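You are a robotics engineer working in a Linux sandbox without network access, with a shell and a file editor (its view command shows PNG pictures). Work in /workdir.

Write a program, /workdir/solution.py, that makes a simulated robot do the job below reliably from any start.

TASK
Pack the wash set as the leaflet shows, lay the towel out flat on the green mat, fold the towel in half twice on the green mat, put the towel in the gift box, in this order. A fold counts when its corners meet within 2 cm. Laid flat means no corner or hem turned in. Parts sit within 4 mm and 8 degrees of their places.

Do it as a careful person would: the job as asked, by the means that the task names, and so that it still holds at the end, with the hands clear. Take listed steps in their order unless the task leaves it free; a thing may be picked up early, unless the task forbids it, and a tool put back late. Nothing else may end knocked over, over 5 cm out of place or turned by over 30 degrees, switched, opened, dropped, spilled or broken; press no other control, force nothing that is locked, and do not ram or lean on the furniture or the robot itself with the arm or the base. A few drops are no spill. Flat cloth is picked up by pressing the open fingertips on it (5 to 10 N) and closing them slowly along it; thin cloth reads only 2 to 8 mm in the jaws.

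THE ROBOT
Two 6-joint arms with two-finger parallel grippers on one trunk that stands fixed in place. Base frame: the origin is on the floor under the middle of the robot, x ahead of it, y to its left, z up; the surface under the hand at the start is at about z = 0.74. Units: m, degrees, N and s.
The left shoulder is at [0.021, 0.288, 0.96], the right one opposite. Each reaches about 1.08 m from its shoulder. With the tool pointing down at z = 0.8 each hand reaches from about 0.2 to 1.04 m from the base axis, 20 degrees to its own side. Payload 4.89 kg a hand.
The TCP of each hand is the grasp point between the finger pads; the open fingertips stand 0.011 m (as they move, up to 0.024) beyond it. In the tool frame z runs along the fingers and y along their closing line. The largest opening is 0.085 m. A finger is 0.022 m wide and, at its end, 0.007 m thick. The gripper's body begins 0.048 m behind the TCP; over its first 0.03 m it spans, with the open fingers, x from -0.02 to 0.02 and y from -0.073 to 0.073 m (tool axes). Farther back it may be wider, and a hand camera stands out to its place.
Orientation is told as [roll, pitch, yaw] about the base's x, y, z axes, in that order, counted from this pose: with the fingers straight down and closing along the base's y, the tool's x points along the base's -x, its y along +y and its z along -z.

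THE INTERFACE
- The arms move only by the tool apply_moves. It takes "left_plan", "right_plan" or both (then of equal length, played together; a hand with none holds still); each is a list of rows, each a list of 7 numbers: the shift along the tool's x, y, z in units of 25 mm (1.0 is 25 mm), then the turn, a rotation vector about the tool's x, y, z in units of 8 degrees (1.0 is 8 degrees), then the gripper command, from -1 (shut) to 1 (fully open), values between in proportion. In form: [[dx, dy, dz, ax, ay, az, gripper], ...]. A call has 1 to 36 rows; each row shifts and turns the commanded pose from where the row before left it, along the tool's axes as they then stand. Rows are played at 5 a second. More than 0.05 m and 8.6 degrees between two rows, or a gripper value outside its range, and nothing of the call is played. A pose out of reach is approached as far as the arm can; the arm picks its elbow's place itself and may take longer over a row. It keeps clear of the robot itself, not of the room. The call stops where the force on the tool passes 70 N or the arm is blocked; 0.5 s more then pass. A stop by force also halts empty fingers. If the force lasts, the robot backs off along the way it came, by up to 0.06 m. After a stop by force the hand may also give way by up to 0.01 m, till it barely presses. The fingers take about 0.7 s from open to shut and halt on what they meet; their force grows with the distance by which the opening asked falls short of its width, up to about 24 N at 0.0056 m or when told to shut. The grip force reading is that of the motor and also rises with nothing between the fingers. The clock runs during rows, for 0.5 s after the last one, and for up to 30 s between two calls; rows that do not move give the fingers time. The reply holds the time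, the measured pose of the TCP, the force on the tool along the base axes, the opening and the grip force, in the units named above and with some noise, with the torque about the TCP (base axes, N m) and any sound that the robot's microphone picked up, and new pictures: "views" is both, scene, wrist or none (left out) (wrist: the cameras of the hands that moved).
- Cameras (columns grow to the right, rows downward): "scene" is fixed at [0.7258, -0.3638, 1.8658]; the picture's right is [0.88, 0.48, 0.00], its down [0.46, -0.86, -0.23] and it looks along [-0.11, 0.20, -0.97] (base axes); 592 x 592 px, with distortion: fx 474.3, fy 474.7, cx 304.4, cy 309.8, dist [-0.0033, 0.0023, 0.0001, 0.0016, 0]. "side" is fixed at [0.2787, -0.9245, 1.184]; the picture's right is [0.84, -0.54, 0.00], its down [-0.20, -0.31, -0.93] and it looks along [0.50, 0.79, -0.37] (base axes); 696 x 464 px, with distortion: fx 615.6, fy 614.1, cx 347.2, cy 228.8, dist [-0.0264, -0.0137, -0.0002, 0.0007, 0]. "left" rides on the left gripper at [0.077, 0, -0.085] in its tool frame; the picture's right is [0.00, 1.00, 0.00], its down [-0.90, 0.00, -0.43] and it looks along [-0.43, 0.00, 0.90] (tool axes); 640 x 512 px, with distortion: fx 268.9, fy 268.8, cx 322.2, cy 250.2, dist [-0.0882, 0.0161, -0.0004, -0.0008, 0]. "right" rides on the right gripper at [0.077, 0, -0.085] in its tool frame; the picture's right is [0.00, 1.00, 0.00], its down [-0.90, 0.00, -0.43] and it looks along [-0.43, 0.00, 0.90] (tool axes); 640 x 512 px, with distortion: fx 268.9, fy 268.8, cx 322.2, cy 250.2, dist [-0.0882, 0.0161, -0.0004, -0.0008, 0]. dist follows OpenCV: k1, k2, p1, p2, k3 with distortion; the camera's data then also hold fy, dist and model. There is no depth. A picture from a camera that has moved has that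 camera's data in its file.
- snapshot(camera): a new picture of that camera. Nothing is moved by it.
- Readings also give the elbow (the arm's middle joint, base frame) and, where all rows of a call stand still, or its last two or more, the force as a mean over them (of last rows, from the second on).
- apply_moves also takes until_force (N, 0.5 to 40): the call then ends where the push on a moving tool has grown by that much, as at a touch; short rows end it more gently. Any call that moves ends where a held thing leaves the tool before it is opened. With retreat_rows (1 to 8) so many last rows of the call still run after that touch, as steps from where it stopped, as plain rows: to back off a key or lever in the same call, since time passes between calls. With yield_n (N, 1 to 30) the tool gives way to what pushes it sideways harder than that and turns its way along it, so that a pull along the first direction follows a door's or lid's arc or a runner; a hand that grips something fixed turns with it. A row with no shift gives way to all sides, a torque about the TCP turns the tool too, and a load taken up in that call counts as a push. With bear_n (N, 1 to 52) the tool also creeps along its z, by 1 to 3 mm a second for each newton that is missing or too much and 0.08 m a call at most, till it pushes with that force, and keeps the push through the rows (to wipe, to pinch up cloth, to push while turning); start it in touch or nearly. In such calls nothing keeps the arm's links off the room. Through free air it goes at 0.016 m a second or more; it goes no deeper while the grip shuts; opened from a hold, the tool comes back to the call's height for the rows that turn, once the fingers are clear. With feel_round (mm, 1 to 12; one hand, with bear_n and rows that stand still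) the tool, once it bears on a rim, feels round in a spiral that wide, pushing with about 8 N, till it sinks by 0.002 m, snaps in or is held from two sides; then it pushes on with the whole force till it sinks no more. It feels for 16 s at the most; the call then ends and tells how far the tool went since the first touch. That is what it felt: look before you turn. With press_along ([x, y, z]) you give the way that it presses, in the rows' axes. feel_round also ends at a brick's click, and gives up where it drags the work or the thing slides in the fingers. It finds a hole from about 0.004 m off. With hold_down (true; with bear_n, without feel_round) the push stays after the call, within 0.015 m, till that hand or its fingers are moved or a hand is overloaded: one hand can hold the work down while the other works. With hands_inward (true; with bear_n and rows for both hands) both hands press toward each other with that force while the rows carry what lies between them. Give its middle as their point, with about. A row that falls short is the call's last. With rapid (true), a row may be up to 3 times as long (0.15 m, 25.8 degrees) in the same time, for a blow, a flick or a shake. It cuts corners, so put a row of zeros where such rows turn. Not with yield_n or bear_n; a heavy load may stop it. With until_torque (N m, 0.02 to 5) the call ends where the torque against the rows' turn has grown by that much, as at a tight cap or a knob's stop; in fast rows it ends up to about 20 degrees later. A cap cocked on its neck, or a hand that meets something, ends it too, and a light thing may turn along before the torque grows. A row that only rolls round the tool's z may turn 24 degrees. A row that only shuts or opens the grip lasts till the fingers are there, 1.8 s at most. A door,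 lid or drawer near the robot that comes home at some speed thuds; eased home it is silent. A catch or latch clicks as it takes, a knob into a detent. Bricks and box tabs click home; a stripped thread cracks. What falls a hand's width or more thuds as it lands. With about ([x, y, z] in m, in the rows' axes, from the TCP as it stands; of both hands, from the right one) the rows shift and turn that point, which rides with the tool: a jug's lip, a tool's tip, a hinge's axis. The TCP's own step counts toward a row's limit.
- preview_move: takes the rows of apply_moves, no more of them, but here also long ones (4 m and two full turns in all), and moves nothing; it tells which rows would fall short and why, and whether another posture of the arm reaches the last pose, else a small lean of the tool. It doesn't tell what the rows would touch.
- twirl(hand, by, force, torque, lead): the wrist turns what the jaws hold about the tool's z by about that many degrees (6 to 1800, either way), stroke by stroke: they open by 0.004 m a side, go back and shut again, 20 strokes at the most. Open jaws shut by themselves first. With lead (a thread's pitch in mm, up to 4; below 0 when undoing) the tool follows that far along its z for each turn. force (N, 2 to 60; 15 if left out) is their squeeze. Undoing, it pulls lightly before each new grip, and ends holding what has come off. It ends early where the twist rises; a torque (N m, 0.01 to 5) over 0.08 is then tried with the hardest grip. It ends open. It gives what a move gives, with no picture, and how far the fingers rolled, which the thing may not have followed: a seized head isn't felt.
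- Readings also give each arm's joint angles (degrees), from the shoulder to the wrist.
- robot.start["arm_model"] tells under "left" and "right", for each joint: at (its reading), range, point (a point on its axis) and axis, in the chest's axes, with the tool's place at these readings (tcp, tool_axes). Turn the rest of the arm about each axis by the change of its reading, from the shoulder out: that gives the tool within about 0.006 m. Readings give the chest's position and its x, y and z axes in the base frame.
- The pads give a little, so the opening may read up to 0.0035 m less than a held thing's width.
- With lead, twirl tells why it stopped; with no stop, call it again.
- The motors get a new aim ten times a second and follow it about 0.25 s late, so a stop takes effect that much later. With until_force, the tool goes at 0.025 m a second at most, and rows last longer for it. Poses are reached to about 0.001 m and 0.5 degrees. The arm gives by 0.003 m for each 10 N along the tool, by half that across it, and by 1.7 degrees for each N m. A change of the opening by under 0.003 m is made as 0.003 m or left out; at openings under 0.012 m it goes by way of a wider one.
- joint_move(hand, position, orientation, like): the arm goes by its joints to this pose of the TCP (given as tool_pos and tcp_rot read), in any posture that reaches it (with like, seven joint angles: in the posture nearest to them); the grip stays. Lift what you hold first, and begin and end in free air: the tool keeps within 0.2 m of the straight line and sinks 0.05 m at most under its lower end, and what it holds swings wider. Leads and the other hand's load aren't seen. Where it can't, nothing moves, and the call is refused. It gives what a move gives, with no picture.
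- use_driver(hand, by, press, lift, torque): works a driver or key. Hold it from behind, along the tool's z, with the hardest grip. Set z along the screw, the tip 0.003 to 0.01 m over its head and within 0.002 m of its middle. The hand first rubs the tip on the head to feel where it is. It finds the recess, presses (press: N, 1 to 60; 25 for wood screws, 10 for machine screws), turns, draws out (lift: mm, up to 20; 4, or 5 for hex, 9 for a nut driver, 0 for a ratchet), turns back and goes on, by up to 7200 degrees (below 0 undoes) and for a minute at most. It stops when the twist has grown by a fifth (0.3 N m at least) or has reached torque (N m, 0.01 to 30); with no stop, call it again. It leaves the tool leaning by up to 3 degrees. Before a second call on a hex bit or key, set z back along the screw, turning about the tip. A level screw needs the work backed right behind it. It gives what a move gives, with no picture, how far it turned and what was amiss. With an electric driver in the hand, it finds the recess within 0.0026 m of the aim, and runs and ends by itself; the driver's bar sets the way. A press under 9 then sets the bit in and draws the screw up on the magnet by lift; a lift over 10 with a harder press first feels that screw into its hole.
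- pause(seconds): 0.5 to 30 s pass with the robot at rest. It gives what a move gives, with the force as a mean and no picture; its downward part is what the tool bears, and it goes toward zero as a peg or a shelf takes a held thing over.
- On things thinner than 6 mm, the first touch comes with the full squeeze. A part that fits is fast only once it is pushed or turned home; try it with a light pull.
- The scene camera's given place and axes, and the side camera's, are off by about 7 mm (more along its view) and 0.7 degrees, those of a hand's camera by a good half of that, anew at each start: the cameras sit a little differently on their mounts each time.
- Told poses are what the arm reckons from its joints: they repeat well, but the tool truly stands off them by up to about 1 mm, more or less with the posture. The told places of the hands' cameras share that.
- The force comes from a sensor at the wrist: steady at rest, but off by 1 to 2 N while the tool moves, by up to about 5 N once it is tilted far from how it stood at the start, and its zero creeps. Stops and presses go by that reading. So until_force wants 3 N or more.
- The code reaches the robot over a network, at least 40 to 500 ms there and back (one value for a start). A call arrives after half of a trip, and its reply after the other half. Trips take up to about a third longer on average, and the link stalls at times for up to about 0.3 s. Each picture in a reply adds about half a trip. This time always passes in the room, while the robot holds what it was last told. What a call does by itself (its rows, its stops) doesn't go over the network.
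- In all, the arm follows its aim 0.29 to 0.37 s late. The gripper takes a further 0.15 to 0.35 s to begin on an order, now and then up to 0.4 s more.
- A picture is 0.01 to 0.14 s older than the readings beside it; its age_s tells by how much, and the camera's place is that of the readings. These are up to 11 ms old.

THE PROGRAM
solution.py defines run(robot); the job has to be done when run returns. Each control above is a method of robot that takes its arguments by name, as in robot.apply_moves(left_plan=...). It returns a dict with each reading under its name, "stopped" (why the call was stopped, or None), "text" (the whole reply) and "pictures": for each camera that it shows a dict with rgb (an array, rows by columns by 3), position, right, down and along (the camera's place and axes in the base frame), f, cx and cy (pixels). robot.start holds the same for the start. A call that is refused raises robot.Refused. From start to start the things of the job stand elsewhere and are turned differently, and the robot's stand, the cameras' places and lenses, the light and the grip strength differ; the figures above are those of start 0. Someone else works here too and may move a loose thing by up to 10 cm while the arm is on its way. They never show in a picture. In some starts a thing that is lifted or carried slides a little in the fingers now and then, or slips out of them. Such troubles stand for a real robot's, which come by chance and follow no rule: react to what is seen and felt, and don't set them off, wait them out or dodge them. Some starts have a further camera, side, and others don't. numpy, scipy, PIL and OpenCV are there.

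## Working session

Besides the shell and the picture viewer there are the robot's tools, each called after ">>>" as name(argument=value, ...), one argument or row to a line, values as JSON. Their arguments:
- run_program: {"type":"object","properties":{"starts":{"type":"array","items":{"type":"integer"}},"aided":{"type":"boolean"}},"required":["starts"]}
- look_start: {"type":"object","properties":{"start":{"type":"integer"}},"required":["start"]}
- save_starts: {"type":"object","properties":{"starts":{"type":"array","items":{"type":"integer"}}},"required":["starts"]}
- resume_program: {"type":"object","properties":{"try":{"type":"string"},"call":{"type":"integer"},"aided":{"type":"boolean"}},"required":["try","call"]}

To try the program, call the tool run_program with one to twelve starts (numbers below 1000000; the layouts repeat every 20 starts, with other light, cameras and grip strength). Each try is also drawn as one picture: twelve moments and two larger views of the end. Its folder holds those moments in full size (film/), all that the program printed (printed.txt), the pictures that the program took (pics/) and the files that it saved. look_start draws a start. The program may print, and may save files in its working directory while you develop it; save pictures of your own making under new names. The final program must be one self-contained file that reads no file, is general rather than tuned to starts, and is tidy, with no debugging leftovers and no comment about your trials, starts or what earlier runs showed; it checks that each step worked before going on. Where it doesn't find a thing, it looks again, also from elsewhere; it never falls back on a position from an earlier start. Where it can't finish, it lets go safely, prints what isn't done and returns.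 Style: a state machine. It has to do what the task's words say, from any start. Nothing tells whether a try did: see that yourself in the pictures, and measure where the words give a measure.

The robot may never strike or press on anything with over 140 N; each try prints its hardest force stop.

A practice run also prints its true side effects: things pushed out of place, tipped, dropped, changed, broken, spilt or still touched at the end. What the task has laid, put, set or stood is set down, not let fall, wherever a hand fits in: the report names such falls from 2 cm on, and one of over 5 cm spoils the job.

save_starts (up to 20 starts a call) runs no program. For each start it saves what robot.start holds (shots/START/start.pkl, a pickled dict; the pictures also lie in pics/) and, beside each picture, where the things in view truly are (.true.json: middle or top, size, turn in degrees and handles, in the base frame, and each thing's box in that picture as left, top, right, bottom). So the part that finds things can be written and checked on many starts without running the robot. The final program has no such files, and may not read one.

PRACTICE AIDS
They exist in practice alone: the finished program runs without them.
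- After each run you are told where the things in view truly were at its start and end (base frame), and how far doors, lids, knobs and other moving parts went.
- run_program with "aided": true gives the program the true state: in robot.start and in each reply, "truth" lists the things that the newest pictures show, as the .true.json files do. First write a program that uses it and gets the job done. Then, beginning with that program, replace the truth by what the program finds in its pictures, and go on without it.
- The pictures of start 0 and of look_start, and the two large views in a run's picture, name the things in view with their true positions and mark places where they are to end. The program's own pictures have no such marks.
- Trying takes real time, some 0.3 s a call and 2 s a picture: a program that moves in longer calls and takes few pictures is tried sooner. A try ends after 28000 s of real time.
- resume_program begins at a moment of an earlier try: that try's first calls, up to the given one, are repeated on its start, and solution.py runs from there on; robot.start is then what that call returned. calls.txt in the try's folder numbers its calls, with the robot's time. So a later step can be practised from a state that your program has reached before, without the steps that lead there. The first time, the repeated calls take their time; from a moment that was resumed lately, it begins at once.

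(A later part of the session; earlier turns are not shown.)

```bash
cd /workdir; cat src/a_core.py src/b_marks.py src/c_items.py
```

```text
"""Pack the wash set, lay the towel flat, fold it twice and put it in the gift box.

Lengths are in metres and angles in degrees, in the robot's base frame. A pose is a pair of a
position and a rotation matrix; a pose on the table is an array (x, y, yaw).
"""
import itertools
import math
from dataclasses import dataclass

import cv2
import numpy as np
from scipy.ndimage import gaussian_filter1d, map_coordinates, maximum_filter1d
from scipy.optimize import least_squares, minimize
from scipy.spatial.transform import Rotation

TABLE = 0.74
UP = np.array([0.0, 0.0, 1.0])
HANDS = ('left', 'right')
SIDE = {'left': 1, 'right': -1}
OPEN = 0.085


class Failed(Exception):
    """A step of the job cannot be finished."""


# ---------------------------------------------------------------- geometry

def unit(v):
    return np.asarray(v, float) / np.linalg.norm(v)


def wrap(angle, period=360.0):
    return (angle + period / 2) % period - period / 2


def heading(v):
    return math.degrees(math.atan2(v[1], v[0]))


def direction(angle):
    return np.array([math.cos(math.radians(angle)), math.sin(math.radians(angle))])


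def left_of(v):
    return np.array([-v[1], v[0]])


def at_height(xy, z):
    xy = np.asarray(xy, float)[..., :2]
    return np.concatenate([xy, np.broadcast_to(z, xy.shape[:-1])[..., None]], axis=-1)


def turn(axis, angle):
    return Rotation.from_rotvec(np.asarray(axis, float) * angle, degrees=True).as_matrix()


def rotation_vector(R):
    return Rotation.from_matrix(R).as_rotvec(degrees=True)


def compose(outer, inner):
    return outer[0] + outer[1] @ inner[0], outer[1] @ inner[1]


def inverse(pose):
    return -pose[0] @ pose[1], pose[1].T


def to_base(place, points):
    """Base coordinates of points that are given relative to a pose on the table."""
    u = direction(place[2])
    return np.asarray(points) @ np.array([u, left_of(u)]) + place[:2]


def to_local(place, points):
    u = direction(place[2])
    return (np.asarray(points)[..., :2] - place[:2]) @ np.array([u, left_of(u)]).T


def orientation(rpy):
    return Rotation.from_euler('xyz', rpy, degrees=True).as_matrix() @ np.diag([-1.0, 1.0, -1.0])


def tool(yaw=0.0, tilt=0.0):
    """Fingers down; a positive tilt points them away from the camera's side."""
    return orientation([0.0, -tilt, yaw])


def tip_reach(width):
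    """How far the fingertips stand beyond the TCP at this opening."""
    return math.sqrt(0.0575 ** 2 - (width / 2 - 0.0057) ** 2) - 0.033


def tcp_for(tip, R, width):
    return np.asarray(tip, float) - R[:, 2] * tip_reach(width)


def finger_points(width):
    """Points on the outside of both fingers and their linkage, from the tips, in tool axes."""
    w = width / 2
    profile = ((0.0, 0.011, w + 0.007), (0.014, 0.011, w + 0.008), (0.028, 0.011, w + 0.01),
               (0.037, 0.014, w + 0.017), (0.046, 0.02, w + 0.031), (0.06, 0.02, max(w + 0.031, 0.045)),
               (0.085, 0.02, max(w + 0.031, 0.064)))
    return np.array([(x, side * y, -back) for back, half, outer in profile for side in (-1, 1)
                     for x in (-half, 0, half) for y in (outer, (outer + w) / 2, w + 1e-4)])


def finger_hulls(pose, width):
    points = finger_points(width)
    back = -points[:, 2]
    clouds = [points[(points[:, 1] * side > 0) & (back > near) & (back < far)]
              for side in (-1, 1) for near, far in ((-1, 0.03), (0.02, 0.04), (0.03, 0.07), (0.05, 1))]
    return [pose[0] + (cloud + UP * tip_reach(width)) @ pose[1].T for cloud in clouds + [points[back > 0.07]]]


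def within_reach(hand, tcp, R, limit=0.803):
    """Whether upper arm and forearm span the way to this pose without being fully stretched."""
    side = SIDE[hand]
    wrist = np.asarray(tcp) - 0.242 * R[:, 2] - [0.06, 0.42 * side, 0.96]
    azimuth = heading(wrist) + side * math.degrees(math.asin(min(1.0, 0.134 / np.hypot(*wrist[:2]))))
    across = at_height(left_of(direction(azimuth)), 0.0)
    return np.linalg.norm(wrist - 0.1 * unit(np.cross(R[:, 2], across)) + side * 0.134 * across) < limit


# ---------------------------------------------------------------- cameras

class View:
    """A picture with its camera; `mount` corrects the told place (shift, turn; camera axes)."""

    def __init__(self, picture, mount=np.zeros(6)):
        self.picture = picture
        self.rgb = picture['rgb']
        self.hidden = np.zeros(self.rgb.shape[:2], np.uint8)
        told = np.array([picture['right'], picture['down'], picture['along']], float).T
        self.position = np.array(picture['position']) + told @ mount[:3]
        self.axes = told @ Rotation.from_rotvec(mount[3:]).as_matrix()
        self.focal = np.array([picture['f'], picture.get('fy', picture['f'])])
        self.centre = np.array([picture['cx'], picture['cy']])
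        self.dist = np.array(picture.get('dist', [0.0] * 5), float)

    def remounted(self, mount):
        view = View(self.picture, mount)
        view.hidden = self.hidden
        return view

    def silhouette(self, clouds, grow):
        """Where in the picture the convex hulls of these clouds of points are."""
        mask = np.zeros_like(self.hidden)
        for cloud in clouds:
            pixels = np.clip(self.project(cloud), -2000, 2000)
            cv2.fillConvexPoly(mask, cv2.convexHull(np.round(pixels).astype(np.int32)), 1)
        return cv2.dilate(mask, np.ones((2 * grow + 1,) * 2, np.uint8))

    def hide(self, clouds, grow):
        self.hidden = self.hidden | self.silhouette(clouds, grow)

    def distort(self, xy):
        k1, k2, p1, p2, k3 = self.dist
        x, y = xy[..., 0], xy[..., 1]
        r2 = np.minimum(x * x + y * y, 4.0)
        gain = 1 + r2 * (k1 + r2 * (k2 + r2 * k3))
        return np.stack([x * gain + 2 * p1 * x * y + p2 * (r2 + 2 * x * x),
                         y * gain + 2 * p2 * x * y + p1 * (r2 + 2 * y * y)], axis=-1)

    def project(self, points):
        local = (points - self.position) @ self.axes
        return self.distort(local[..., :2] / np.maximum(local[..., 2:], 1e-4)) * self.focal + self.centre

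    def on_plane(self, pixels, z):
        """Where the rays through these pixels meet the level plane at height z."""
        seen = (np.asarray(pixels, float) - self.centre) / self.focal
        xy = seen
        for _ in range(10):
            xy = xy + seen - self.distort(xy)
        rays = at_height(xy, 1.0) @ self.axes.T
        return self.position[:2] + rays[..., :2] * (z - self.position[2]) / rays[..., 2:]

    def shows(self, pixels):
        """Which of these pixels lie in the picture with nothing known in front of them."""
        inside = ((pixels > 2) & (pixels < np.array(self.rgb.shape[1::-1]) - 3)).all(axis=-1)
        return inside & (self.sample(self.hidden, pixels) == 0)

    def sample(self, image, pixels):
        """The image's values at an array of pixels, zero outside the picture."""
        grid = pixels.astype(np.float32).reshape(-1, pixels.shape[-2], 2)
        values = cv2.remap(image, grid, None, cv2.INTER_LINEAR)
        return values.reshape(pixels.shape[:-1] + image.shape[2:])

    def plan(self, image, grid, z):
        """The image as seen from straight above, on a grid of (x, y) at height z."""
        return self.sample(image, self.project(at_height(grid, z)))


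def grid_round(centre, half, cell):
    xs, ys = (c + np.arange(-round(h / cell), round(h / cell) + 1) * cell for c, h in zip(centre, half))
    return np.stack(np.meshgrid(xs, ys, indexing='ij'), axis=-1)


# ---------------------------------------------------------------- arms

def step(left=None, right=None, speed=0.2, rows=1):
    """One leg of a move. Each hand takes (position, rotation, opening); None keeps a value."""
    return {'left': left, 'right': right, 'speed': speed, 'rows': rows}


def grip_command(width):
    return float(np.clip(2 * width / OPEN - 1, -1, 1))


def steadied(asked, measured):
    """The best guess of the commanded pose; an arm that has arrived stands a little off it."""
    shift, spin = measured[0] - asked[0], rotation_vector(asked[1].T @ measured[1])
    if np.linalg.norm(shift) > 0.0018 or np.linalg.norm(spin) > 0.8:
        return measured
    return asked[0] + 0.3 * shift, asked[1] @ turn(spin, 0.3)


class Arms:
    """Moves the hands through poses in the base frame and keeps the newest readings."""

    def __init__(self, robot):
        self.robot = robot
        self.reading = robot.start
        self.aim = {hand: self.pose(hand) for hand in HANDS}
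        self.opening = {hand: OPEN for hand in HANDS}
        self.mount = {camera: np.zeros(6) for camera in (*HANDS, 'scene')}

    def pose(self, hand):
        return np.array(self.reading[hand + '_tool_pos']), orientation(self.reading[hand + '_tcp_rot'])

    def gap(self, hand):
        return self.reading[hand + '_finger_gap']

    def look(self, camera):
        view = View(self.robot.snapshot(camera=camera)['pictures'][camera], self.mount[camera])
        if camera in HANDS:
            view.hide(finger_hulls(self.pose(camera), self.gap(camera)), 3)
        return view

    def play(self, plans, **options):
        """Plays rows; True if they ran to their end."""
        for first in range(0, len(next(iter(plans.values()))), 36):
            rows = {hand + '_plan': np.array(plan[first:first + 36]).tolist() for hand, plan in plans.items()}
            self.reading = self.robot.apply_moves(**rows, **options)
            if self.reading['stopped']:
                break
        self.aim.update({hand: self.pose(hand) for hand in plans})
        return not self.reading['stopped']

    def move(self, *steps, **options):
        hands = [hand for hand in HANDS if any(leg[hand] for leg in steps)]
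        now = {hand: (*self.aim[hand], self.opening[hand]) for hand in hands}
        plans = {hand: [] for hand in hands}
        for leg in steps:
            goal = {hand: [old if new is None else new for old, new in zip(now[hand], leg[hand] or now[hand])]
                    for hand in hands}
            shift = {hand: np.asarray(goal[hand][0], float) - now[hand][0] for hand in hands}
            spin = {hand: rotation_vector(now[hand][1].T @ goal[hand][1]) for hand in hands}
            count = math.ceil(max([leg['rows']] + [np.linalg.norm(v) * 5 / leg['speed'] for v in shift.values()]
                                  + [np.linalg.norm(v) / 8.4 for v in spin.values()]))
            for hand in hands:
                widths = np.linspace(now[hand][2], goal[hand][2], count + 1)[1:]
                for i, width in enumerate(widths):
                    R = now[hand][1] @ turn(spin[hand], i / count)
                    plans[hand].append([*(R.T @ shift[hand] / count / 0.025), *(spin[hand] / count / 8),
                                        grip_command(width)])
            now = goal
        finished = self.play(plans, **options)
        for hand in hands:
            p, R, self.opening[hand] = now[hand]
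            self.aim[hand] = steadied((np.asarray(p, float), R), self.pose(hand))
        return finished

    def go(self, hand, *targets, speed=0.2, **options):
        return self.move(*[step(**{hand: target}, speed=speed) for target in targets], **options)

    def shift(self, hand, *shifts, **options):
        return self.go(hand, *[(p, None, None) for p in self.aim[hand][0] + np.cumsum(shifts, axis=0)], **options)

    def rise(self, hand, z, speed=0.15):
        if self.aim[hand][0][2] < z:
            self.go(hand, (at_height(self.aim[hand][0], z), None, None), speed=speed)

    def grip(self, hand, width):
        return self.move(step(**{hand: (None, None, width)}), step(**{hand: (None, None, width)}, rows=2))


# ---------------------------------------------------------------- box, mat and camera mounts

BOX_HALF = np.array([0.11, 0.17])
BOX_FLOOR = TABLE + 0.004
BOX_RIM = TABLE + 0.04
INSERT_TOP = TABLE + 0.026
MAT_HALF = np.array([0.185, 0.19])
MAT_TOP = TABLE + 0.002

# The leaflet's plan from above: each pocket's middle in the box, and its radius or half sides.
POCKETS = {
    'mug': ((0.068, -0.078), (0.0262,)),
    'shampoo': ((0.068, -0.142), (0.01655,)),
    'toothpaste': ((-0.008, -0.061), (0.01305,)),
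    'toothbrush': ((-0.008, -0.102), (0.0086, 0.0106)),
    'shower gel': ((-0.008, -0.144), (0.01655,)),
    'soap': ((-0.074, -0.076), (0.0123, 0.0263)),
    'floss': ((-0.074, -0.139), (0.0093, 0.0193)),
}


def rim(centre, half, count):
    """Points on a circle or a rectangle, with their outward normals."""
    if len(half) == 1:
        normals = np.array([direction(360 * i / count) for i in range(count)])
        return centre + normals * half[0], normals
    normals = np.repeat([[1.0, 0.0], [0.0, 1.0], [-1.0, 0.0], [0.0, -1.0]], count // 4, axis=0)
    along = np.tile(np.linspace(-0.75, 0.75, count // 4), 4)[:, None]
    return centre + (normals + along * normals[:, ::-1]) * half, normals


def within(points, centre, half):
    if len(half) == 1:
        return np.linalg.norm(points - centre, axis=-1) < half[0]
    return (abs(points - centre) < half).all(axis=-1)


def redness(rgb):
    rgb = rgb.astype(np.float32)
    return rgb[..., 0] - rgb[..., 1]


def lightness(rgb):
    return rgb.astype(np.float32).mean(axis=-1)


def box_colours(points):
    picture = np.empty(points.shape[:-1] + (3,), np.float32)
    picture[:] = (140, 105, 65)
    picture[within(points, (0, 0), BOX_HALF)] = (25, 75, 80)
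    picture[within(points, (0, -0.1045), (0.106, 0.0615))] = (170, 160, 140)
    for pocket in POCKETS.values():
        picture[within(points, *pocket)] = (40, 60, 60)
    return picture


def mat_colours(points):
    return np.where(within(points, (0, 0), MAT_HALF)[..., None], (45, 100, 70), (140, 105, 65)).astype(np.float32)


@dataclass
class Mark:
    """A flat thing of known outline; `contrast` rises along the outline's normals."""
    height: float
    half: np.ndarray
    colours: callable
    contrast: callable
    points: np.ndarray
    normals: np.ndarray


def insert_mark(names):
    points, normals = zip(*[rim(*POCKETS[name], 28) for name in names])
    return Mark(INSERT_TOP, BOX_HALF, box_colours, lightness, np.vstack(points), np.vstack(normals))


MAT = Mark(MAT_TOP, MAT_HALF, mat_colours, redness, *rim((0, 0), MAT_HALF, 120))
BOX = Mark(BOX_RIM, BOX_HALF, box_colours, redness, *rim((0, 0), BOX_HALF, 120))


def search_mark(view, mark, centre=(0.8, -0.05), half=(0.45, 0.8), cell=0.003):
    """The rough pose of a mark in one picture, and how well it matches there (up to 1)."""
    grid = grid_round(centre, half, cell)
    above = view.plan(view.rgb, grid, mark.height).astype(np.float32)
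    patch = grid_round((0, 0), mark.half + 0.015, cell)
    best = (None, -1.0)
    for yaw in range(-24, 25, 2):
        match = cv2.matchTemplate(above, mark.colours(to_local(np.array([0, 0, yaw]), patch)), cv2.TM_CCOEFF_NORMED)
        _, score, _, (col, row) = cv2.minMaxLoc(match)
        if score > best[1]:
            best = (np.array([*(grid[row, col] - patch[0, 0]), yaw]), score)
    return best


def find_edges(view, mark, place, reach):
    """Pixels at which the mark's outline is seen, and which of its points they belong to."""
    offsets = np.linspace(-reach, reach, 41)
    lines = to_base(place, mark.points[:, None] + mark.normals[:, None] * offsets[:, None])
    pixels = view.project(at_height(lines, mark.height))
    profile = map_coordinates(mark.contrast(view.rgb), [pixels[..., 1], pixels[..., 0]], order=3)
    slope = gaussian_filter1d(profile, 0.0006 / (offsets[1] - offsets[0]), axis=1, order=1, mode='nearest')
    peak = slope.argmax(axis=1)
    good = view.shows(pixels).all(axis=1) & (peak > 1) & (peak < 39) & (profile[:, -1] > profile[:, 0] + 12)
    return pixels[good, peak[good]], good


def fit_mark(views, mark, place, reaches, calibrate=False):
    """Fits the mark's pose, and if asked the camera's mount, to the outline in these views.

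    Returns pose, mount and the share of the outline in sight that agrees with them.
    """
    def seen(x):
        return [view.remounted(x[3:] / 1000) for view in views] if calibrate else views

    def pose(x):
        return place + x[:3] * (0.001, 0.001, 0.3)

    def misfit(x):
        gaps = [((to_local(pose(x), view.on_plane(pixels, mark.height)) - mark.points[good])
                 * mark.normals[good]).sum(axis=1) for view, (pixels, good) in zip(seen(x), edges)]
        return np.concatenate([1000 * np.concatenate(gaps), (0.02, 0.02, 0.02 if calibrate else 0.2) * x[:3], 0.1 * x[3:]])

    x = np.zeros(9 if calibrate else 3)
    for reach in reaches:
        edges = [find_edges(view, mark, pose(x), reach) for view in seen(x)]
        x = least_squares(misfit, x, loss='cauchy', f_scale=150 * reach).x
    agreeing = (abs(misfit(x)[:-len(x)]) < 300 * reaches[-1]).sum()
    outline = at_height(to_base(pose(x), mark.points), mark.height)
    in_sight = sum(view.shows(view.project(outline)[None]).sum() for view in seen(x))
    return pose(x), x[3:] / 1000, agreeing / max(in_sight, 8)


# ---------------------------------------------------------------- the wash set

@dataclass
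class Item:
    """A part of the wash set, standing on its foot with its long side along x."""
    pieces: tuple     # convex pieces, each a stack of rings (height, half length, half thickness)
    squareness: int   # exponent of the rings' superellipse: 2 is round
    bands: tuple      # (from height, to height, colour) on its sides
    lid: str          # colour seen from above
    grips: tuple      # (jaws' angle to the long side or None for any, width, fingertips' height)

    @property
    def height(self):
        return self.pieces[-1][-1][0]

    @property
    def rings(self):
        return np.array([ring for piece in self.pieces for ring in piece])

    @property
    def is_round(self):
        return self.grips[0][0] is None

    def ring(self, z, half_x, half_y, count=40):
        u = np.array([direction(360 * i / count) for i in range(count)])
        u /= (abs(u) ** self.squareness).sum(axis=1, keepdims=True) ** (1 / self.squareness)
        return at_height(u * (half_x, half_y), z)


def bottle(colour):
    body = ((0, 0.015, 0.015), (0.002, 0.016, 0.016), (0.069, 0.016, 0.016), (0.075, 0.013, 0.013))
    cap = ((0.078, 0.0108, 0.0108), (0.092, 0.0108, 0.0108))
    bands = ((0.006, 0.018, colour), (0.026, 0.056, 'white'), (0.067, 0.075, colour), (0.08, 0.09, 'white'))
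    return Item((body, cap), 2, bands, 'white', ((None, 0.032, 0.046), (None, 0.0216, 0.079)))


ITEMS = {
    'shampoo': bottle('green'),
    'mug': Item((((0, 0.0238, 0.0238), (0.003, 0.025, 0.025), (0.09, 0.029, 0.029)),), 2,
                ((0.01, 0.088, 'pink'),), 'pink', ((None, 0.058, 0.066),)),
    'shower gel': bottle('orange'),
    'toothpaste': Item((((0, 0.0122, 0.0122), (0.025, 0.0125, 0.0125), (0.06, 0.0145, 0.0086),
                         (0.106, 0.018, 0.0008)),), 2, ((0.004, 0.05, 'blue'), (0.062, 0.1, 'white')), None,
                       ((90, 0.009, 0.082), (0, 0.036, 0.082))),
    'toothbrush': Item((((0, 0.0097, 0.008), (0.113, 0.0097, 0.008), (0.115, 0.009, 0.0073)),), 6,
                       ((0.004, 0.08, 'teal'), (0.09, 0.113, 'white')), 'white',
                       ((90, 0.016, 0.085), (0, 0.02, 0.085))),
    'floss': Item((((0, 0.0183, 0.0084), (0.058, 0.0183, 0.0084)),), 100, ((0.02, 0.056, 'purple'),), 'purple',
                  ((0, 0.037, 0.036), (90, 0.017, 0.04))),
    'soap': Item((((0, 0.0253, 0.0115), (0.066, 0.0253, 0.0115)),), 100, ((0.018, 0.064, 'yellow'),), 'yellow',
                 ((0, 0.051, 0.044), (90, 0.023, 0.046))),
}
LEAFLET_STEPS = (('shampoo', 'mug'), ('shower gel', 'toothpaste', 'toothbrush'), ('floss', 'soap'))
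JAW_PLAY = 0.011
CAMERA_POINTS = np.array([(x, y, -0.098) for x in (-0.04, 0.04, 0.07, 0.1) for y in (-0.03, 0, 0.03)])


def upright(place, foot=TABLE):
    return at_height(place, foot), turn(UP, place[2])


def place_of(pose):
    return np.array([*pose[0][:2], heading(pose[1][:, 0])])


def body_of(item, pose):
    return [pose[0] + np.vstack([item.ring(*ring) for ring in piece]) @ pose[1].T for piece in item.pieces]


def seat(box, name):
    """The item's pose in its pocket; long sides run along the box."""
    return upright([*to_base(box, POCKETS[name][0]), box[2] - 90], BOX_FLOOR)


def clearance(points, others):
    """The least room that these points have, on their way straight down, from standing items."""
    room = 0.02
    for name, pose in others.items():
        item = ITEMS[name]
        rings = item.rings
        heights = points[:, 2] - pose[0][2]
        half = np.stack([np.interp(heights, rings[:, 0], np.maximum.accumulate(rings[::-1, k])[::-1])
                         for k in (1, 2)], axis=1)
        radius = half.min(axis=1) * (item.squareness == 2)
        outside = abs(to_local(place_of(pose), points)) - half + radius[:, None]
        beside = np.linalg.norm(np.maximum(outside, 0), axis=1) + np.minimum(outside.max(axis=1), 0) - radius
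        room = min(room, np.maximum(beside, heights - item.height).min())
    return room


@dataclass
class Grasp:
    """How an item is taken and put: the hand's tilt and its yaw at both ends."""
    width: float
    height: float
    tilt: float
    pick_yaw: float = 0.0
    put_yaw: float = 0.0

    def hand_pose(self, foot, yaw):
        R = tool(yaw, self.tilt)
        pads = foot + UP * (self.height + 0.01)
        return tcp_for(pads + 0.01 * R[:, 2], R, self.width), R

    def cost(self, foot, yaw, others, lift):
        p, R = self.hand_pose(foot, yaw)
        if abs(yaw) > 140 or not within_reach('right', p + lift * UP, R):
            return math.inf
        points = np.vstack([finger_points(self.width + JAW_PLAY), CAMERA_POINTS]) + UP * tip_reach(self.width)
        room = clearance(p + points @ R.T, others)
        return 1000 * max(0.005 - room, 0) + 100 * max(0.012 - room, 0) + abs(yaw) / 200


def plan_grasp(name, pose, goal, standing, packed):
    """The grip that leaves most room to the neighbours, both on the table and in the box."""
    yaw_now, yaw_goal = place_of(pose)[2], place_of(goal)[2]
    best = (math.inf, None)
    for rank, (angle, width, height) in enumerate(ITEMS[name].grips):
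        if angle is None:
            pairs = [(range(-120, 121, 10), range(-90, 91, 10))]
        else:
            flips = (0,) if name == 'toothbrush' else (0, 180)
            pairs = [([yaw], [wrap(yaw + wrap(yaw_goal - yaw_now, 180) + flip) for flip in flips])
                     for yaw in (wrap(yaw_now + angle + 90), wrap(yaw_now + angle - 90))]
        for tilt in range(0, 31, 5):
            grasp = Grasp(width, height, tilt)
            for pick_yaws, put_yaws in pairs:
                pick = min((grasp.cost(pose[0], yaw, standing, 0.13), yaw) for yaw in pick_yaws)
                put = min((grasp.cost(goal[0], yaw, packed, 0.065), yaw) for yaw in put_yaws)
                cost = pick[0] + put[0] + rank + tilt / 5
                if cost < best[0]:
                    best = (cost, Grasp(width, height, tilt, pick[1], put[1]))
    return best[1]
```

```bash
cd /workdir; cat src/d_see.py src/f_pack.py
```

```text
# ---------------------------------------------------------------- seeing the wash set

def outline_of(item, pose, view):
    """Points (in the item's axes) on its silhouette and top rim, with their normals in the picture."""
    p, R = pose
    covered = np.zeros_like(view.hidden)
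    top = item.ring(*item.rings[-1])
    eye = (view.position - p) @ R
    facing = (np.cross(np.roll(top, -1, axis=0) - top, UP) * (eye - top)).sum(axis=1) > 0
    points, normals = [], []
    for piece in item.pieces[::-1]:
        cloud = np.vstack([item.ring(*ring) for ring in piece])
        hull = cloud[cv2.convexHull(view.project(p + cloud @ R.T).astype(np.float32), returnPoints=False)[:, 0]]
        edges = list(zip(hull, np.roll(hull, -1, axis=0)))
        if not points and item.lid in ('white', 'yellow', 'purple') and eye[2] > item.height:
            edges += list(zip(top[facing], np.roll(top, -1, axis=0)[facing]))
        a, b = np.array(edges).transpose(1, 0, 2)
        span = view.project(p + b @ R.T) - view.project(p + a @ R.T)
        length = np.linalg.norm(span, axis=1) + 1e-9
        ends = np.cumsum(length)
        run = np.arange(0.5, ends[-1], max(1.0, ends[-1] / 130))
        k = np.searchsorted(ends, run)
        along = b[k] + (a[k] - b[k]) * ((ends[k] - run) / length[k])[:, None]
        pixels = view.project(p + along @ R.T)[None]
        free = (view.shows(pixels) & (view.sample(covered, pixels) == 0))[0]
        points.append(along[free])
        normals.append((span[k] / length[k, None])[free][:, ::-1] * (1, -1))
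        covered |= view.silhouette([p + cloud @ R.T], 1)
    return np.vstack(points), np.vstack(normals)


def climb(score, spread, rounds=9, count=300):
    """Maximises a function of many candidates at once by the cross-entropy method."""
    rng = np.random.default_rng(0)
    mean, cov = np.zeros(len(spread)), np.diag(np.square(spread))
    for _ in range(rounds):
        tried = rng.multivariate_normal(mean, cov, count, check_valid='ignore')
        best = tried[np.argsort(-score(tried))[:count // 10]]
        mean, cov = best.mean(axis=0), 1.8 * np.cov(best.T)
    return mean


def fit_item(item, sightings, spread, pivot=0.0, stiffness=0.002):
    """Fits the item's outline to the pictures' edges.

    Each sighting is a view and the item's supposed pose in it. `spread` tells how far the item may
    be shifted (mm) and turned (degrees, about a point `pivot` up its axis) in its own axes.
    Returns the pose relative to the supposed one, and the mean strength of the edges found.
    """
    spread = np.array(spread, float)
    images = [cv2.GaussianBlur(view.rgb.astype(np.float32), (0, 0), 0.7) for view, _ in sightings]

    def poses(x):
        R = Rotation.from_rotvec(x[:, 3:], degrees=True).as_matrix()
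        return x[:, :3] / 1000 + pivot * (UP - R[:, :, 2]), R

    def strength(x, gap):
        shift, spin = poses(x)
        found = []
        for (view, (p, R)), image, (points, normals) in zip(sightings, images, outlines):
            if len(points):
                pixels = view.project(p + (shift[:, None] + points @ spin.transpose(0, 2, 1)) @ R.T)
                outer, inner = (view.sample(image, pixels + normals * side) for side in (gap, -gap))
                contrast = np.linalg.norm(outer - inner, axis=-1) / (np.linalg.norm(outer + inner, axis=-1) + 60)
                found.append(contrast / (contrast + 0.1))
        return np.hstack(found).mean(axis=1) if found else np.zeros(len(x))

    x = np.zeros(6)
    for share, gap in ((1.0, 2.0), (0.3, 1.0)):
        (shift,), (spin,) = poses(x[None])
        outlines = [outline_of(item, compose(pose, (shift, spin)), view) for view, pose in sightings]
        x = x + climb(lambda dx: strength(x + dx, gap)
                      - stiffness * np.square((x + dx) / (spread + 1e-6)).sum(axis=1), spread * share)
    (shift,), (spin,) = poses(x[None])
    return (shift, spin), strength(x[None], 1.0)[0]


# Middle and spread of each colour as log(red/green), log(blue/green), counted from the insert's.
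COLOURS = {
    'pink': ((0.44, 0.14), (0.1, 0.11)), 'green': ((-0.6, -0.55), (0.3, 0.22)),
    'orange': ((0.6, -0.9), (0.17, 0.35)), 'blue': ((-0.2, 0.6), (0.22, 0.25)),
    'purple': ((0.12, 0.56), (0.08, 0.16)), 'teal': ((-0.8, 0.04), (0.25, 0.07)),
    'yellow': ((0.05, -0.48), (0.05, 0.09)), 'white': ((-0.03, 0.05), (0.07, 0.11)),
}


def chroma(rgb):
    level = np.log(np.asarray(rgb, np.float32) + 5)
    return level[..., ::2] - level[..., 1:2]


def likeness(view, colour, white):
    middle, spread = COLOURS[colour]
    rgb = cv2.GaussianBlur(view.rgb, (0, 0), 0.8)
    overexposed = rgb.max(axis=-1, keepdims=True) > 235
    off = (chroma(rgb) - white - middle) / spread / np.where(overexposed, 1.8, 1.0)
    return np.exp(-0.5 * np.square(off).sum(axis=-1) ** 2 / 4).astype(np.float32)


def skin(item):
    """Points on the item's surface, their normals, and which of them are white."""
    rings = item.rings
    rows = []
    for low, high, colour in item.bands:
        for z in np.linspace(low, high, max(2, round((high - low) / 0.012))):
            half = [np.interp(z, rings[:, 0], rings[:, k]) for k in (1, 2)]
            for point in item.ring(z, *half, count=12):
                slope = np.sign(point[:2]) * abs(point[:2] / half) ** (min(item.squareness, 6) - 1) / half
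                rows.append((point * (0.92, 0.92, 1), at_height(unit(slope), 0.0), colour == 'white'))
    if item.lid:
        rows += [(point, UP, item.lid == 'white') for point in item.ring(*rings[-1] * (1, 0.7, 0.7), count=6)]
    return [np.array(column) for column in zip(*rows)]


class Finder:
    """Looks for an item by its colours in a set of views."""

    def __init__(self, item, views, white):
        self.item, self.views = item, views
        self.skin = skin(item)
        self.maps = [np.dstack([likeness(view, colour, white) for colour in (item.bands[0][2], 'white')])
                     for view in views]

    def match(self, feet, R):
        """How well the item, turned by R, would fit the colours with its foot at each place."""
        points, normals, is_white = self.skin
        normals = normals @ R.T
        points = feet[:, None] + points @ R.T
        sums = np.zeros((2, 3, len(feet)))
        for view, maps in zip(self.views, self.maps):
            rays = view.position - points
            facing = (rays * normals).sum(axis=-1) / np.linalg.norm(rays, axis=-1)
            on, beside = view.project(points), view.project(points + 0.006 * normals)
            front, flank = np.maximum(facing, 0) * view.shows(on), (abs(facing) < 0.3) * view.shows(beside)
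            own = view.sample(maps, on)
            for k, (weight, value) in enumerate(((front * ~is_white, own[..., 0]), (front * is_white, own[..., 1]),
                                                 (flank * ~is_white, view.sample(maps, beside)[..., 0]))):
                sums[:, k] += (weight * value).sum(axis=1), weight.sum(axis=1)
        tinted, white, spill = sums[0] / (sums[1] + 0.3)
        return (tinted - 0.7 * spill) * (0.4 + 0.6 * white if is_white.any() else 1.0)

    def refine(self, pose, reach):
        """Fits a pose that rests on the table to the edges; returns it with its merit (up to 1)."""
        level = np.round(abs(pose[1][2]))
        swing = 0 if self.item.is_round and level[2] else 2 * reach
        change, edges = fit_item(self.item, [(view, pose) for view in self.views],
                                 [*(reach * (1 - level)), *(swing * level)], self.item.height / 2)
        pose = compose(pose, change)
        return pose, edges * max(self.match(pose[0][None], pose[1])[0], 0) ** 0.5

    def guesses(self, spots, attitudes):
        """Score, foot and rotation for each attitude, with the item's middle over each spot."""
        for R, middle in attitudes:
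            feet = at_height(spots, TABLE + middle) - R[:, 2] * self.item.height / 2
            yield self.match(feet, R), feet, R

    def search(self, spots, attitudes):
        """The best pose over one of the spots; an attitude is a rotation and the middle's height."""
        spots = spots.reshape(-1, 2)
        likely = np.max([guess[0] for guess in self.guesses(spots, attitudes[::3])], axis=0)
        options = []
        for _ in range(5):
            peak = spots[likely.argmax()]
            likely[np.linalg.norm(spots - peak, axis=-1) < 0.04] = -1
            near = grid_round(peak, (0.012, 0.012), 0.002).reshape(-1, 2)
            found = [(scores.max(), feet[scores.argmax()], R) for scores, feet, R in self.guesses(near, attitudes)]
            options += sorted(found, key=lambda option: -option[0])[:2]
        top = max(option[0] for option in options)
        fits = [self.refine(option[1:], 5.0) for option in options if option[0] >= top - 0.6 * abs(top)]
        return self.refine(max(fits, key=lambda fit: fit[1])[0], 2.0)

    def standing(self, spots):
        yaws = (0,) if self.item.is_round else range(0, 180, 15)
        return self.search(spots, [(turn(UP, yaw), self.item.height / 2) for yaw in yaws])


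# ---------------------------------------------------------------- the job: packing

PARKED = {hand: (np.array([0.42, 0.55 * SIDE[hand], 1.08]), tool(), OPEN) for hand in HANDS}
CRUISE = 0.9              # height of the empty hand over the standing items
CARRY = TABLE + 0.128     # height of a carried item's foot
FOUND = 0.14              # least merit of an item that counts as seen
HOPS = [np.zeros(2)] + [radius * direction(360 * (i * stride) / count)
                        for radius, count, stride in ((0.0012, 6, 1), (0.0023, 11, 4), (0.0034, 16, 7))
                        for i in range(count)]


class Worker:
    """What all states share. A state is a method that acts and returns the next state."""

    def __init__(self, robot):
        self.arms = Arms(robot)
        self.tries = {}

    def attempt(self, what, limit):
        """Counts a try at something and gives up when there have been too many."""
        self.tries[what] = self.tries.get(what, 0) + 1
        if self.tries[what] > limit:
            raise Failed(f'could not {what}')
        return self.tries[what] - 1


class Packer(Worker):
    """Puts the wash set into its pockets with the right hand."""

    def __init__(self, robot):
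        super().__init__(robot)
        self.box = self.white = None
        self.standing, self.packed = {}, []
        self.name = self.grasp = self.held = None

    def seats(self):
        return {name: seat(self.box, name) for name in self.packed}

    def find_box(self):
        arms = self.arms
        count = self.attempt('find the gift box', 5)
        if count == 0:
            views = [View(arms.robot.start['pictures'][camera]) for camera in ('scene', 'right')]
        else:
            lookout = ([0.5 + 0.1 * (count % 2), -0.15 * count, 1.08], tool(), OPEN)
            arms.move(step(left=PARKED['left'], right=lookout))
            views = [arms.look('right'), arms.look('scene')]
        self.box, score = max((search_mark(view, insert_mark(POCKETS)) for view in views), key=lambda r: r[1])
        return self.calibrate if score > 0.58 else self.find_box

    def calibrate(self):
        """Looks at the pockets from several sides, to learn both their place and the camera's."""
        arms, mark = self.arms, insert_mark(POCKETS)
        arms.move(step(left=PARKED['left'], right=(at_height(to_base(self.box, (-0.1, -0.1)), 0.99), tool(), OPEN)))
        views = [arms.look('right')]
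        rough, score = search_mark(views[0], mark, self.box[:2], (0.28, 0.34), 0.002)
        if score < 0.5:
            return self.find_box
        for yaw in (70, 0, -70):
            arms.go('right', (at_height(to_base(rough, (-0.035, -0.104)), CRUISE), tool(yaw), OPEN))
            views.append(arms.look('right'))
        self.box, mount, share = fit_mark(views, mark, rough, (0.009, 0.006, 0.004, 0.002, 0.002), calibrate=True)
        if share < 0.7:
            arms.rise('right', 1.0)
            return self.find_box
        arms.mount['right'] = mount
        bare = to_base(self.box, grid_round((0.025, -0.11), (0.006, 0.04), 0.002))
        self.white = chroma(np.median(views[2].remounted(mount).plan(views[2].rgb, bare, INSERT_TOP), axis=(0, 1)))
        return self.survey

    def survey(self):
        """Finds the items that are still to be packed."""
        arms = self.arms
        count = self.attempt('find the wash set', 14)
        arms.rise('right', CRUISE)
        views = []
        for y in (-0.22, -0.04, 0.14):
            spot = to_base(self.box, (-0.21 + 0.05 * (count % 3), y + 0.04 * (count % 2)))
            arms.go('right', (at_height(spot, 0.985), tool(), OPEN), speed=0.24)
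            views.append(arms.look('right'))
        self.track_box(views[1])
        spots = to_base(self.box, grid_round((-0.06, 0.02), (0.21, 0.33), 0.006))
        self.standing = {}
        for name in ITEMS:
            if name not in self.packed:
                pose, merit = Finder(ITEMS[name], views, self.white).standing(spots)
                if merit > FOUND:
                    self.standing[name] = pose
        return self.choose_item

    def track_box(self, view, held=()):
        """Updates the box's pose from the empty pockets, or else from its rim; False if it isn't seen."""
        view = view.remounted(self.arms.mount['right'])
        view.hide([*held, *(cloud for name, pose in self.seats().items() for cloud in body_of(ITEMS[name], pose))], 2)
        empty = [name for name in POCKETS if name not in self.packed]
        mark = insert_mark(empty) if empty else BOX
        reaches = np.array([0.008, 0.005, 0.003, 0.002, 0.0015]) * (1 if empty else 2.5)
        box, _, share = fit_mark([view], mark, self.box, reaches[1:])
        if share < 0.6:
            rough, _ = search_mark(view, mark, self.box[:2], (0.26, 0.32), 0.002)
            box, _, share = fit_mark([view], mark, rough, reaches)
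        if share >= 0.6:
            self.box = box
        return share >= 0.6

    def choose_item(self):
        due = [[name for name in names if name not in self.packed] for names in LEAFLET_STEPS]
        if not any(due):
            return self.after_packing
        seen = [name for name in next(filter(None, due)) if name in self.standing]
        if not seen:
            return self.survey
        self.name = seen[0]
        return self.approach

    def plan(self):
        others = {name: pose for name, pose in self.standing.items() if name != self.name}
        self.grasp = plan_grasp(self.name, self.standing[self.name], seat(self.box, self.name), others, self.seats())
        if self.grasp is None:
            raise Failed(f'the {self.name} is out of reach')
        return self.grasp.hand_pose(self.standing[self.name][0], self.grasp.pick_yaw)

    def approach(self):
        """Hovers over the item and makes sure that it and its neighbours are still there."""
        arms, item = self.arms, ITEMS[self.name]
        count = self.attempt(f'take the {self.name}', 6)
        p, R = self.plan()
        arms.rise('right', CRUISE)
        arms.go('right', (at_height(p, CRUISE), R, self.grasp.width + JAW_PLAY), speed=0.24)
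        view = arms.look('right')
        before = self.standing[self.name]
        pose, merit = Finder(item, [view], self.white).refine(before, 2.0)
        if merit < FOUND or np.linalg.norm(pose[0] - before[0]) > 0.005:
            return self.survey
        self.standing[self.name] = pose
        for name, other in self.standing.items():
            near = 0 < np.linalg.norm(other[0] - pose[0]) < 0.12
            in_sight = view.shows(view.project(np.vstack(body_of(ITEMS[name], other)))[None]).mean() > 0.8
            if count == 0 and near and in_sight and Finder(ITEMS[name], [view], self.white).refine(other, 1.0)[1] < 0.06:
                return self.survey
        return self.take

    def take(self):
        arms, pose = self.arms, self.standing[self.name]
        p, R = self.plan()
        width = self.grasp.width
        arms.go('right', (at_height(p, CRUISE), R, width + JAW_PLAY))
        if arms.go('right', (p, R, None), speed=0.025, until_force=6):
            arms.grip('right', max(width - 0.009, 0.0))
            if abs(arms.gap('right') - width) < 0.004:
                foot, axes = compose(inverse(arms.pose('right')), pose)
                twist = heading(R[:, 0]) - heading(pose[1][:, 0])
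                axes = axes @ turn(UP, twist if ITEMS[self.name].is_round else 0)
                self.held = (foot * (1, 0, 1), axes)
                return self.carry
            arms.grip('right', width + JAW_PLAY)
        return self.survey

    def holding(self):
        return self.arms.gap('right') > self.grasp.width - 0.0055

    def hand_for(self, foot, R):
        return foot - R @ self.held[0], R, None

    def sighting(self):
        view = self.arms.look('right')
        return view, self.arms.pose('right')

    def fit_held(self, sightings):
        """Corrects the item's pose in the hand; it may have slid between the fingers."""
        item = ITEMS[self.name]
        across = abs(self.held[1][1]) > 0.7
        views = [(view, compose(hand, self.held)) for view, hand in sightings]
        fits = []
        for slide, lean, sink in ((1.5, 1.0, 0.15), (4.0, 4.0, 7.0)):
            spread = [*np.where(across[:2], 0.7, slide), sink, *np.where(across[:2], lean, 0.6), 1.0 - item.is_round]
            fits.append(fit_item(item, views, spread, self.grasp.height + 0.01))
        change, _ = fits[1] if fits[1][1] > fits[0][1] + 0.045 else fits[0]
        self.held = compose(self.held, change)

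    def carry(self):
        """Brings the item over its pocket and measures both there, in the same pictures."""
        arms, item = self.arms, ITEMS[self.name]
        R = tool(self.grasp.put_yaw, self.grasp.tilt)
        start = compose(arms.aim['right'], self.held)[0]
        goal = seat(self.box, self.name)[0]
        short = to_base(self.box, (min(POCKETS[self.name][0][0] - 0.06, -0.03), POCKETS[self.name][0][1]))
        lifted = arms.shift('right', UP * (CARRY - start[2]), speed=0.12)
        if not (lifted and arms.go('right', self.hand_for(at_height(short, CARRY), R)) and self.holding()):
            return self.lost
        first = self.sighting()
        self.track_box(first[0], body_of(item, compose(first[1], self.held)))
        moved = seat(self.box, self.name)[0] - goal
        if np.linalg.norm(moved) > 0.008:
            self.attempt('reach the gift box', 4)
            return self.carry
        if not arms.go('right', self.hand_for(at_height(goal, INSERT_TOP + 0.04), R), speed=0.12):
            return self.lost
        second = self.sighting()
        self.fit_held([first, second])
        self.track_box(second[0], body_of(item, compose(second[1], self.held)))
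        return self.insert

    def insert(self):
        """Lowers the item till it touches; where it lands on the pocket's rim, hops a little aside."""
        arms, item = self.arms, ITEMS[self.name]
        goal, axes = seat(self.box, self.name)
        R = tool(self.grasp.put_yaw, self.grasp.tilt)
        now = R @ self.held[1]
        lean = np.cross(now[:, 2], UP)
        if np.linalg.norm(lean) > 0.03:
            R = turn(lean, math.degrees(1)) @ R
        if not item.is_round:
            R = turn(UP, wrap(heading(axes[:, 0]) - heading(now[:, 0]), 180) / 2) @ R
        arms.go('right', self.hand_for(at_height(goal, INSERT_TOP + 0.008), R), speed=0.06)
        last = HOPS[0]
        for hop in HOPS:
            if hop is not last:
                arms.shift('right', UP * 0.003, at_height(hop - last, 0.0), speed=0.02)
            last = hop
            arms.shift('right', -UP * 0.036, speed=0.02, until_force=4)
            if not self.holding():
                return self.lost
            if compose(arms.pose('right'), self.held)[0][2] < INSERT_TOP - 0.006:
                return self.set_down
        return self.put_back

    def set_down(self):
        arms = self.arms
        if compose(arms.pose('right'), self.held)[0][2] > BOX_FLOOR + 0.002:
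            arms.shift('right', -UP * 0.018, speed=0.015, until_force=12)
        arms.grip('right', self.grasp.width + 0.008)
        arms.rise('right', CRUISE - 0.012, speed=0.1)
        self.held = None
        del self.standing[self.name]
        return self.check_seat

    def check_seat(self):
        arms, item = self.arms, ITEMS[self.name]
        view = arms.look('right')
        _, merit = Finder(item, [view], self.white).refine(seat(self.box, self.name), 0.7)
        arms.go('right', (at_height(arms.aim['right'][0] - (0.04, 0, 0), CRUISE), None, None))
        if merit < FOUND:
            return self.survey
        self.packed.append(self.name)
        return self.choose_item

    def put_back(self):
        """Stands the item where it was taken, to try again with a fresh grip."""
        arms = self.arms
        foot = self.standing[self.name][0]
        R = tool(self.grasp.pick_yaw, self.grasp.tilt)
        here = compose(arms.aim['right'], self.held)[0]
        arms.go('right', self.hand_for(at_height(here - (0.04, 0, 0), CARRY), arms.aim['right'][1]),
                self.hand_for(at_height(foot, CARRY), R), self.hand_for(foot + 0.02 * UP, R), speed=0.12)
        arms.shift('right', -UP * 0.03, speed=0.02, until_force=4)
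        return self.lost

    def lost(self):
        self.arms.grip('right', self.grasp.width + JAW_PLAY)
        self.held = None
        return self.survey
```

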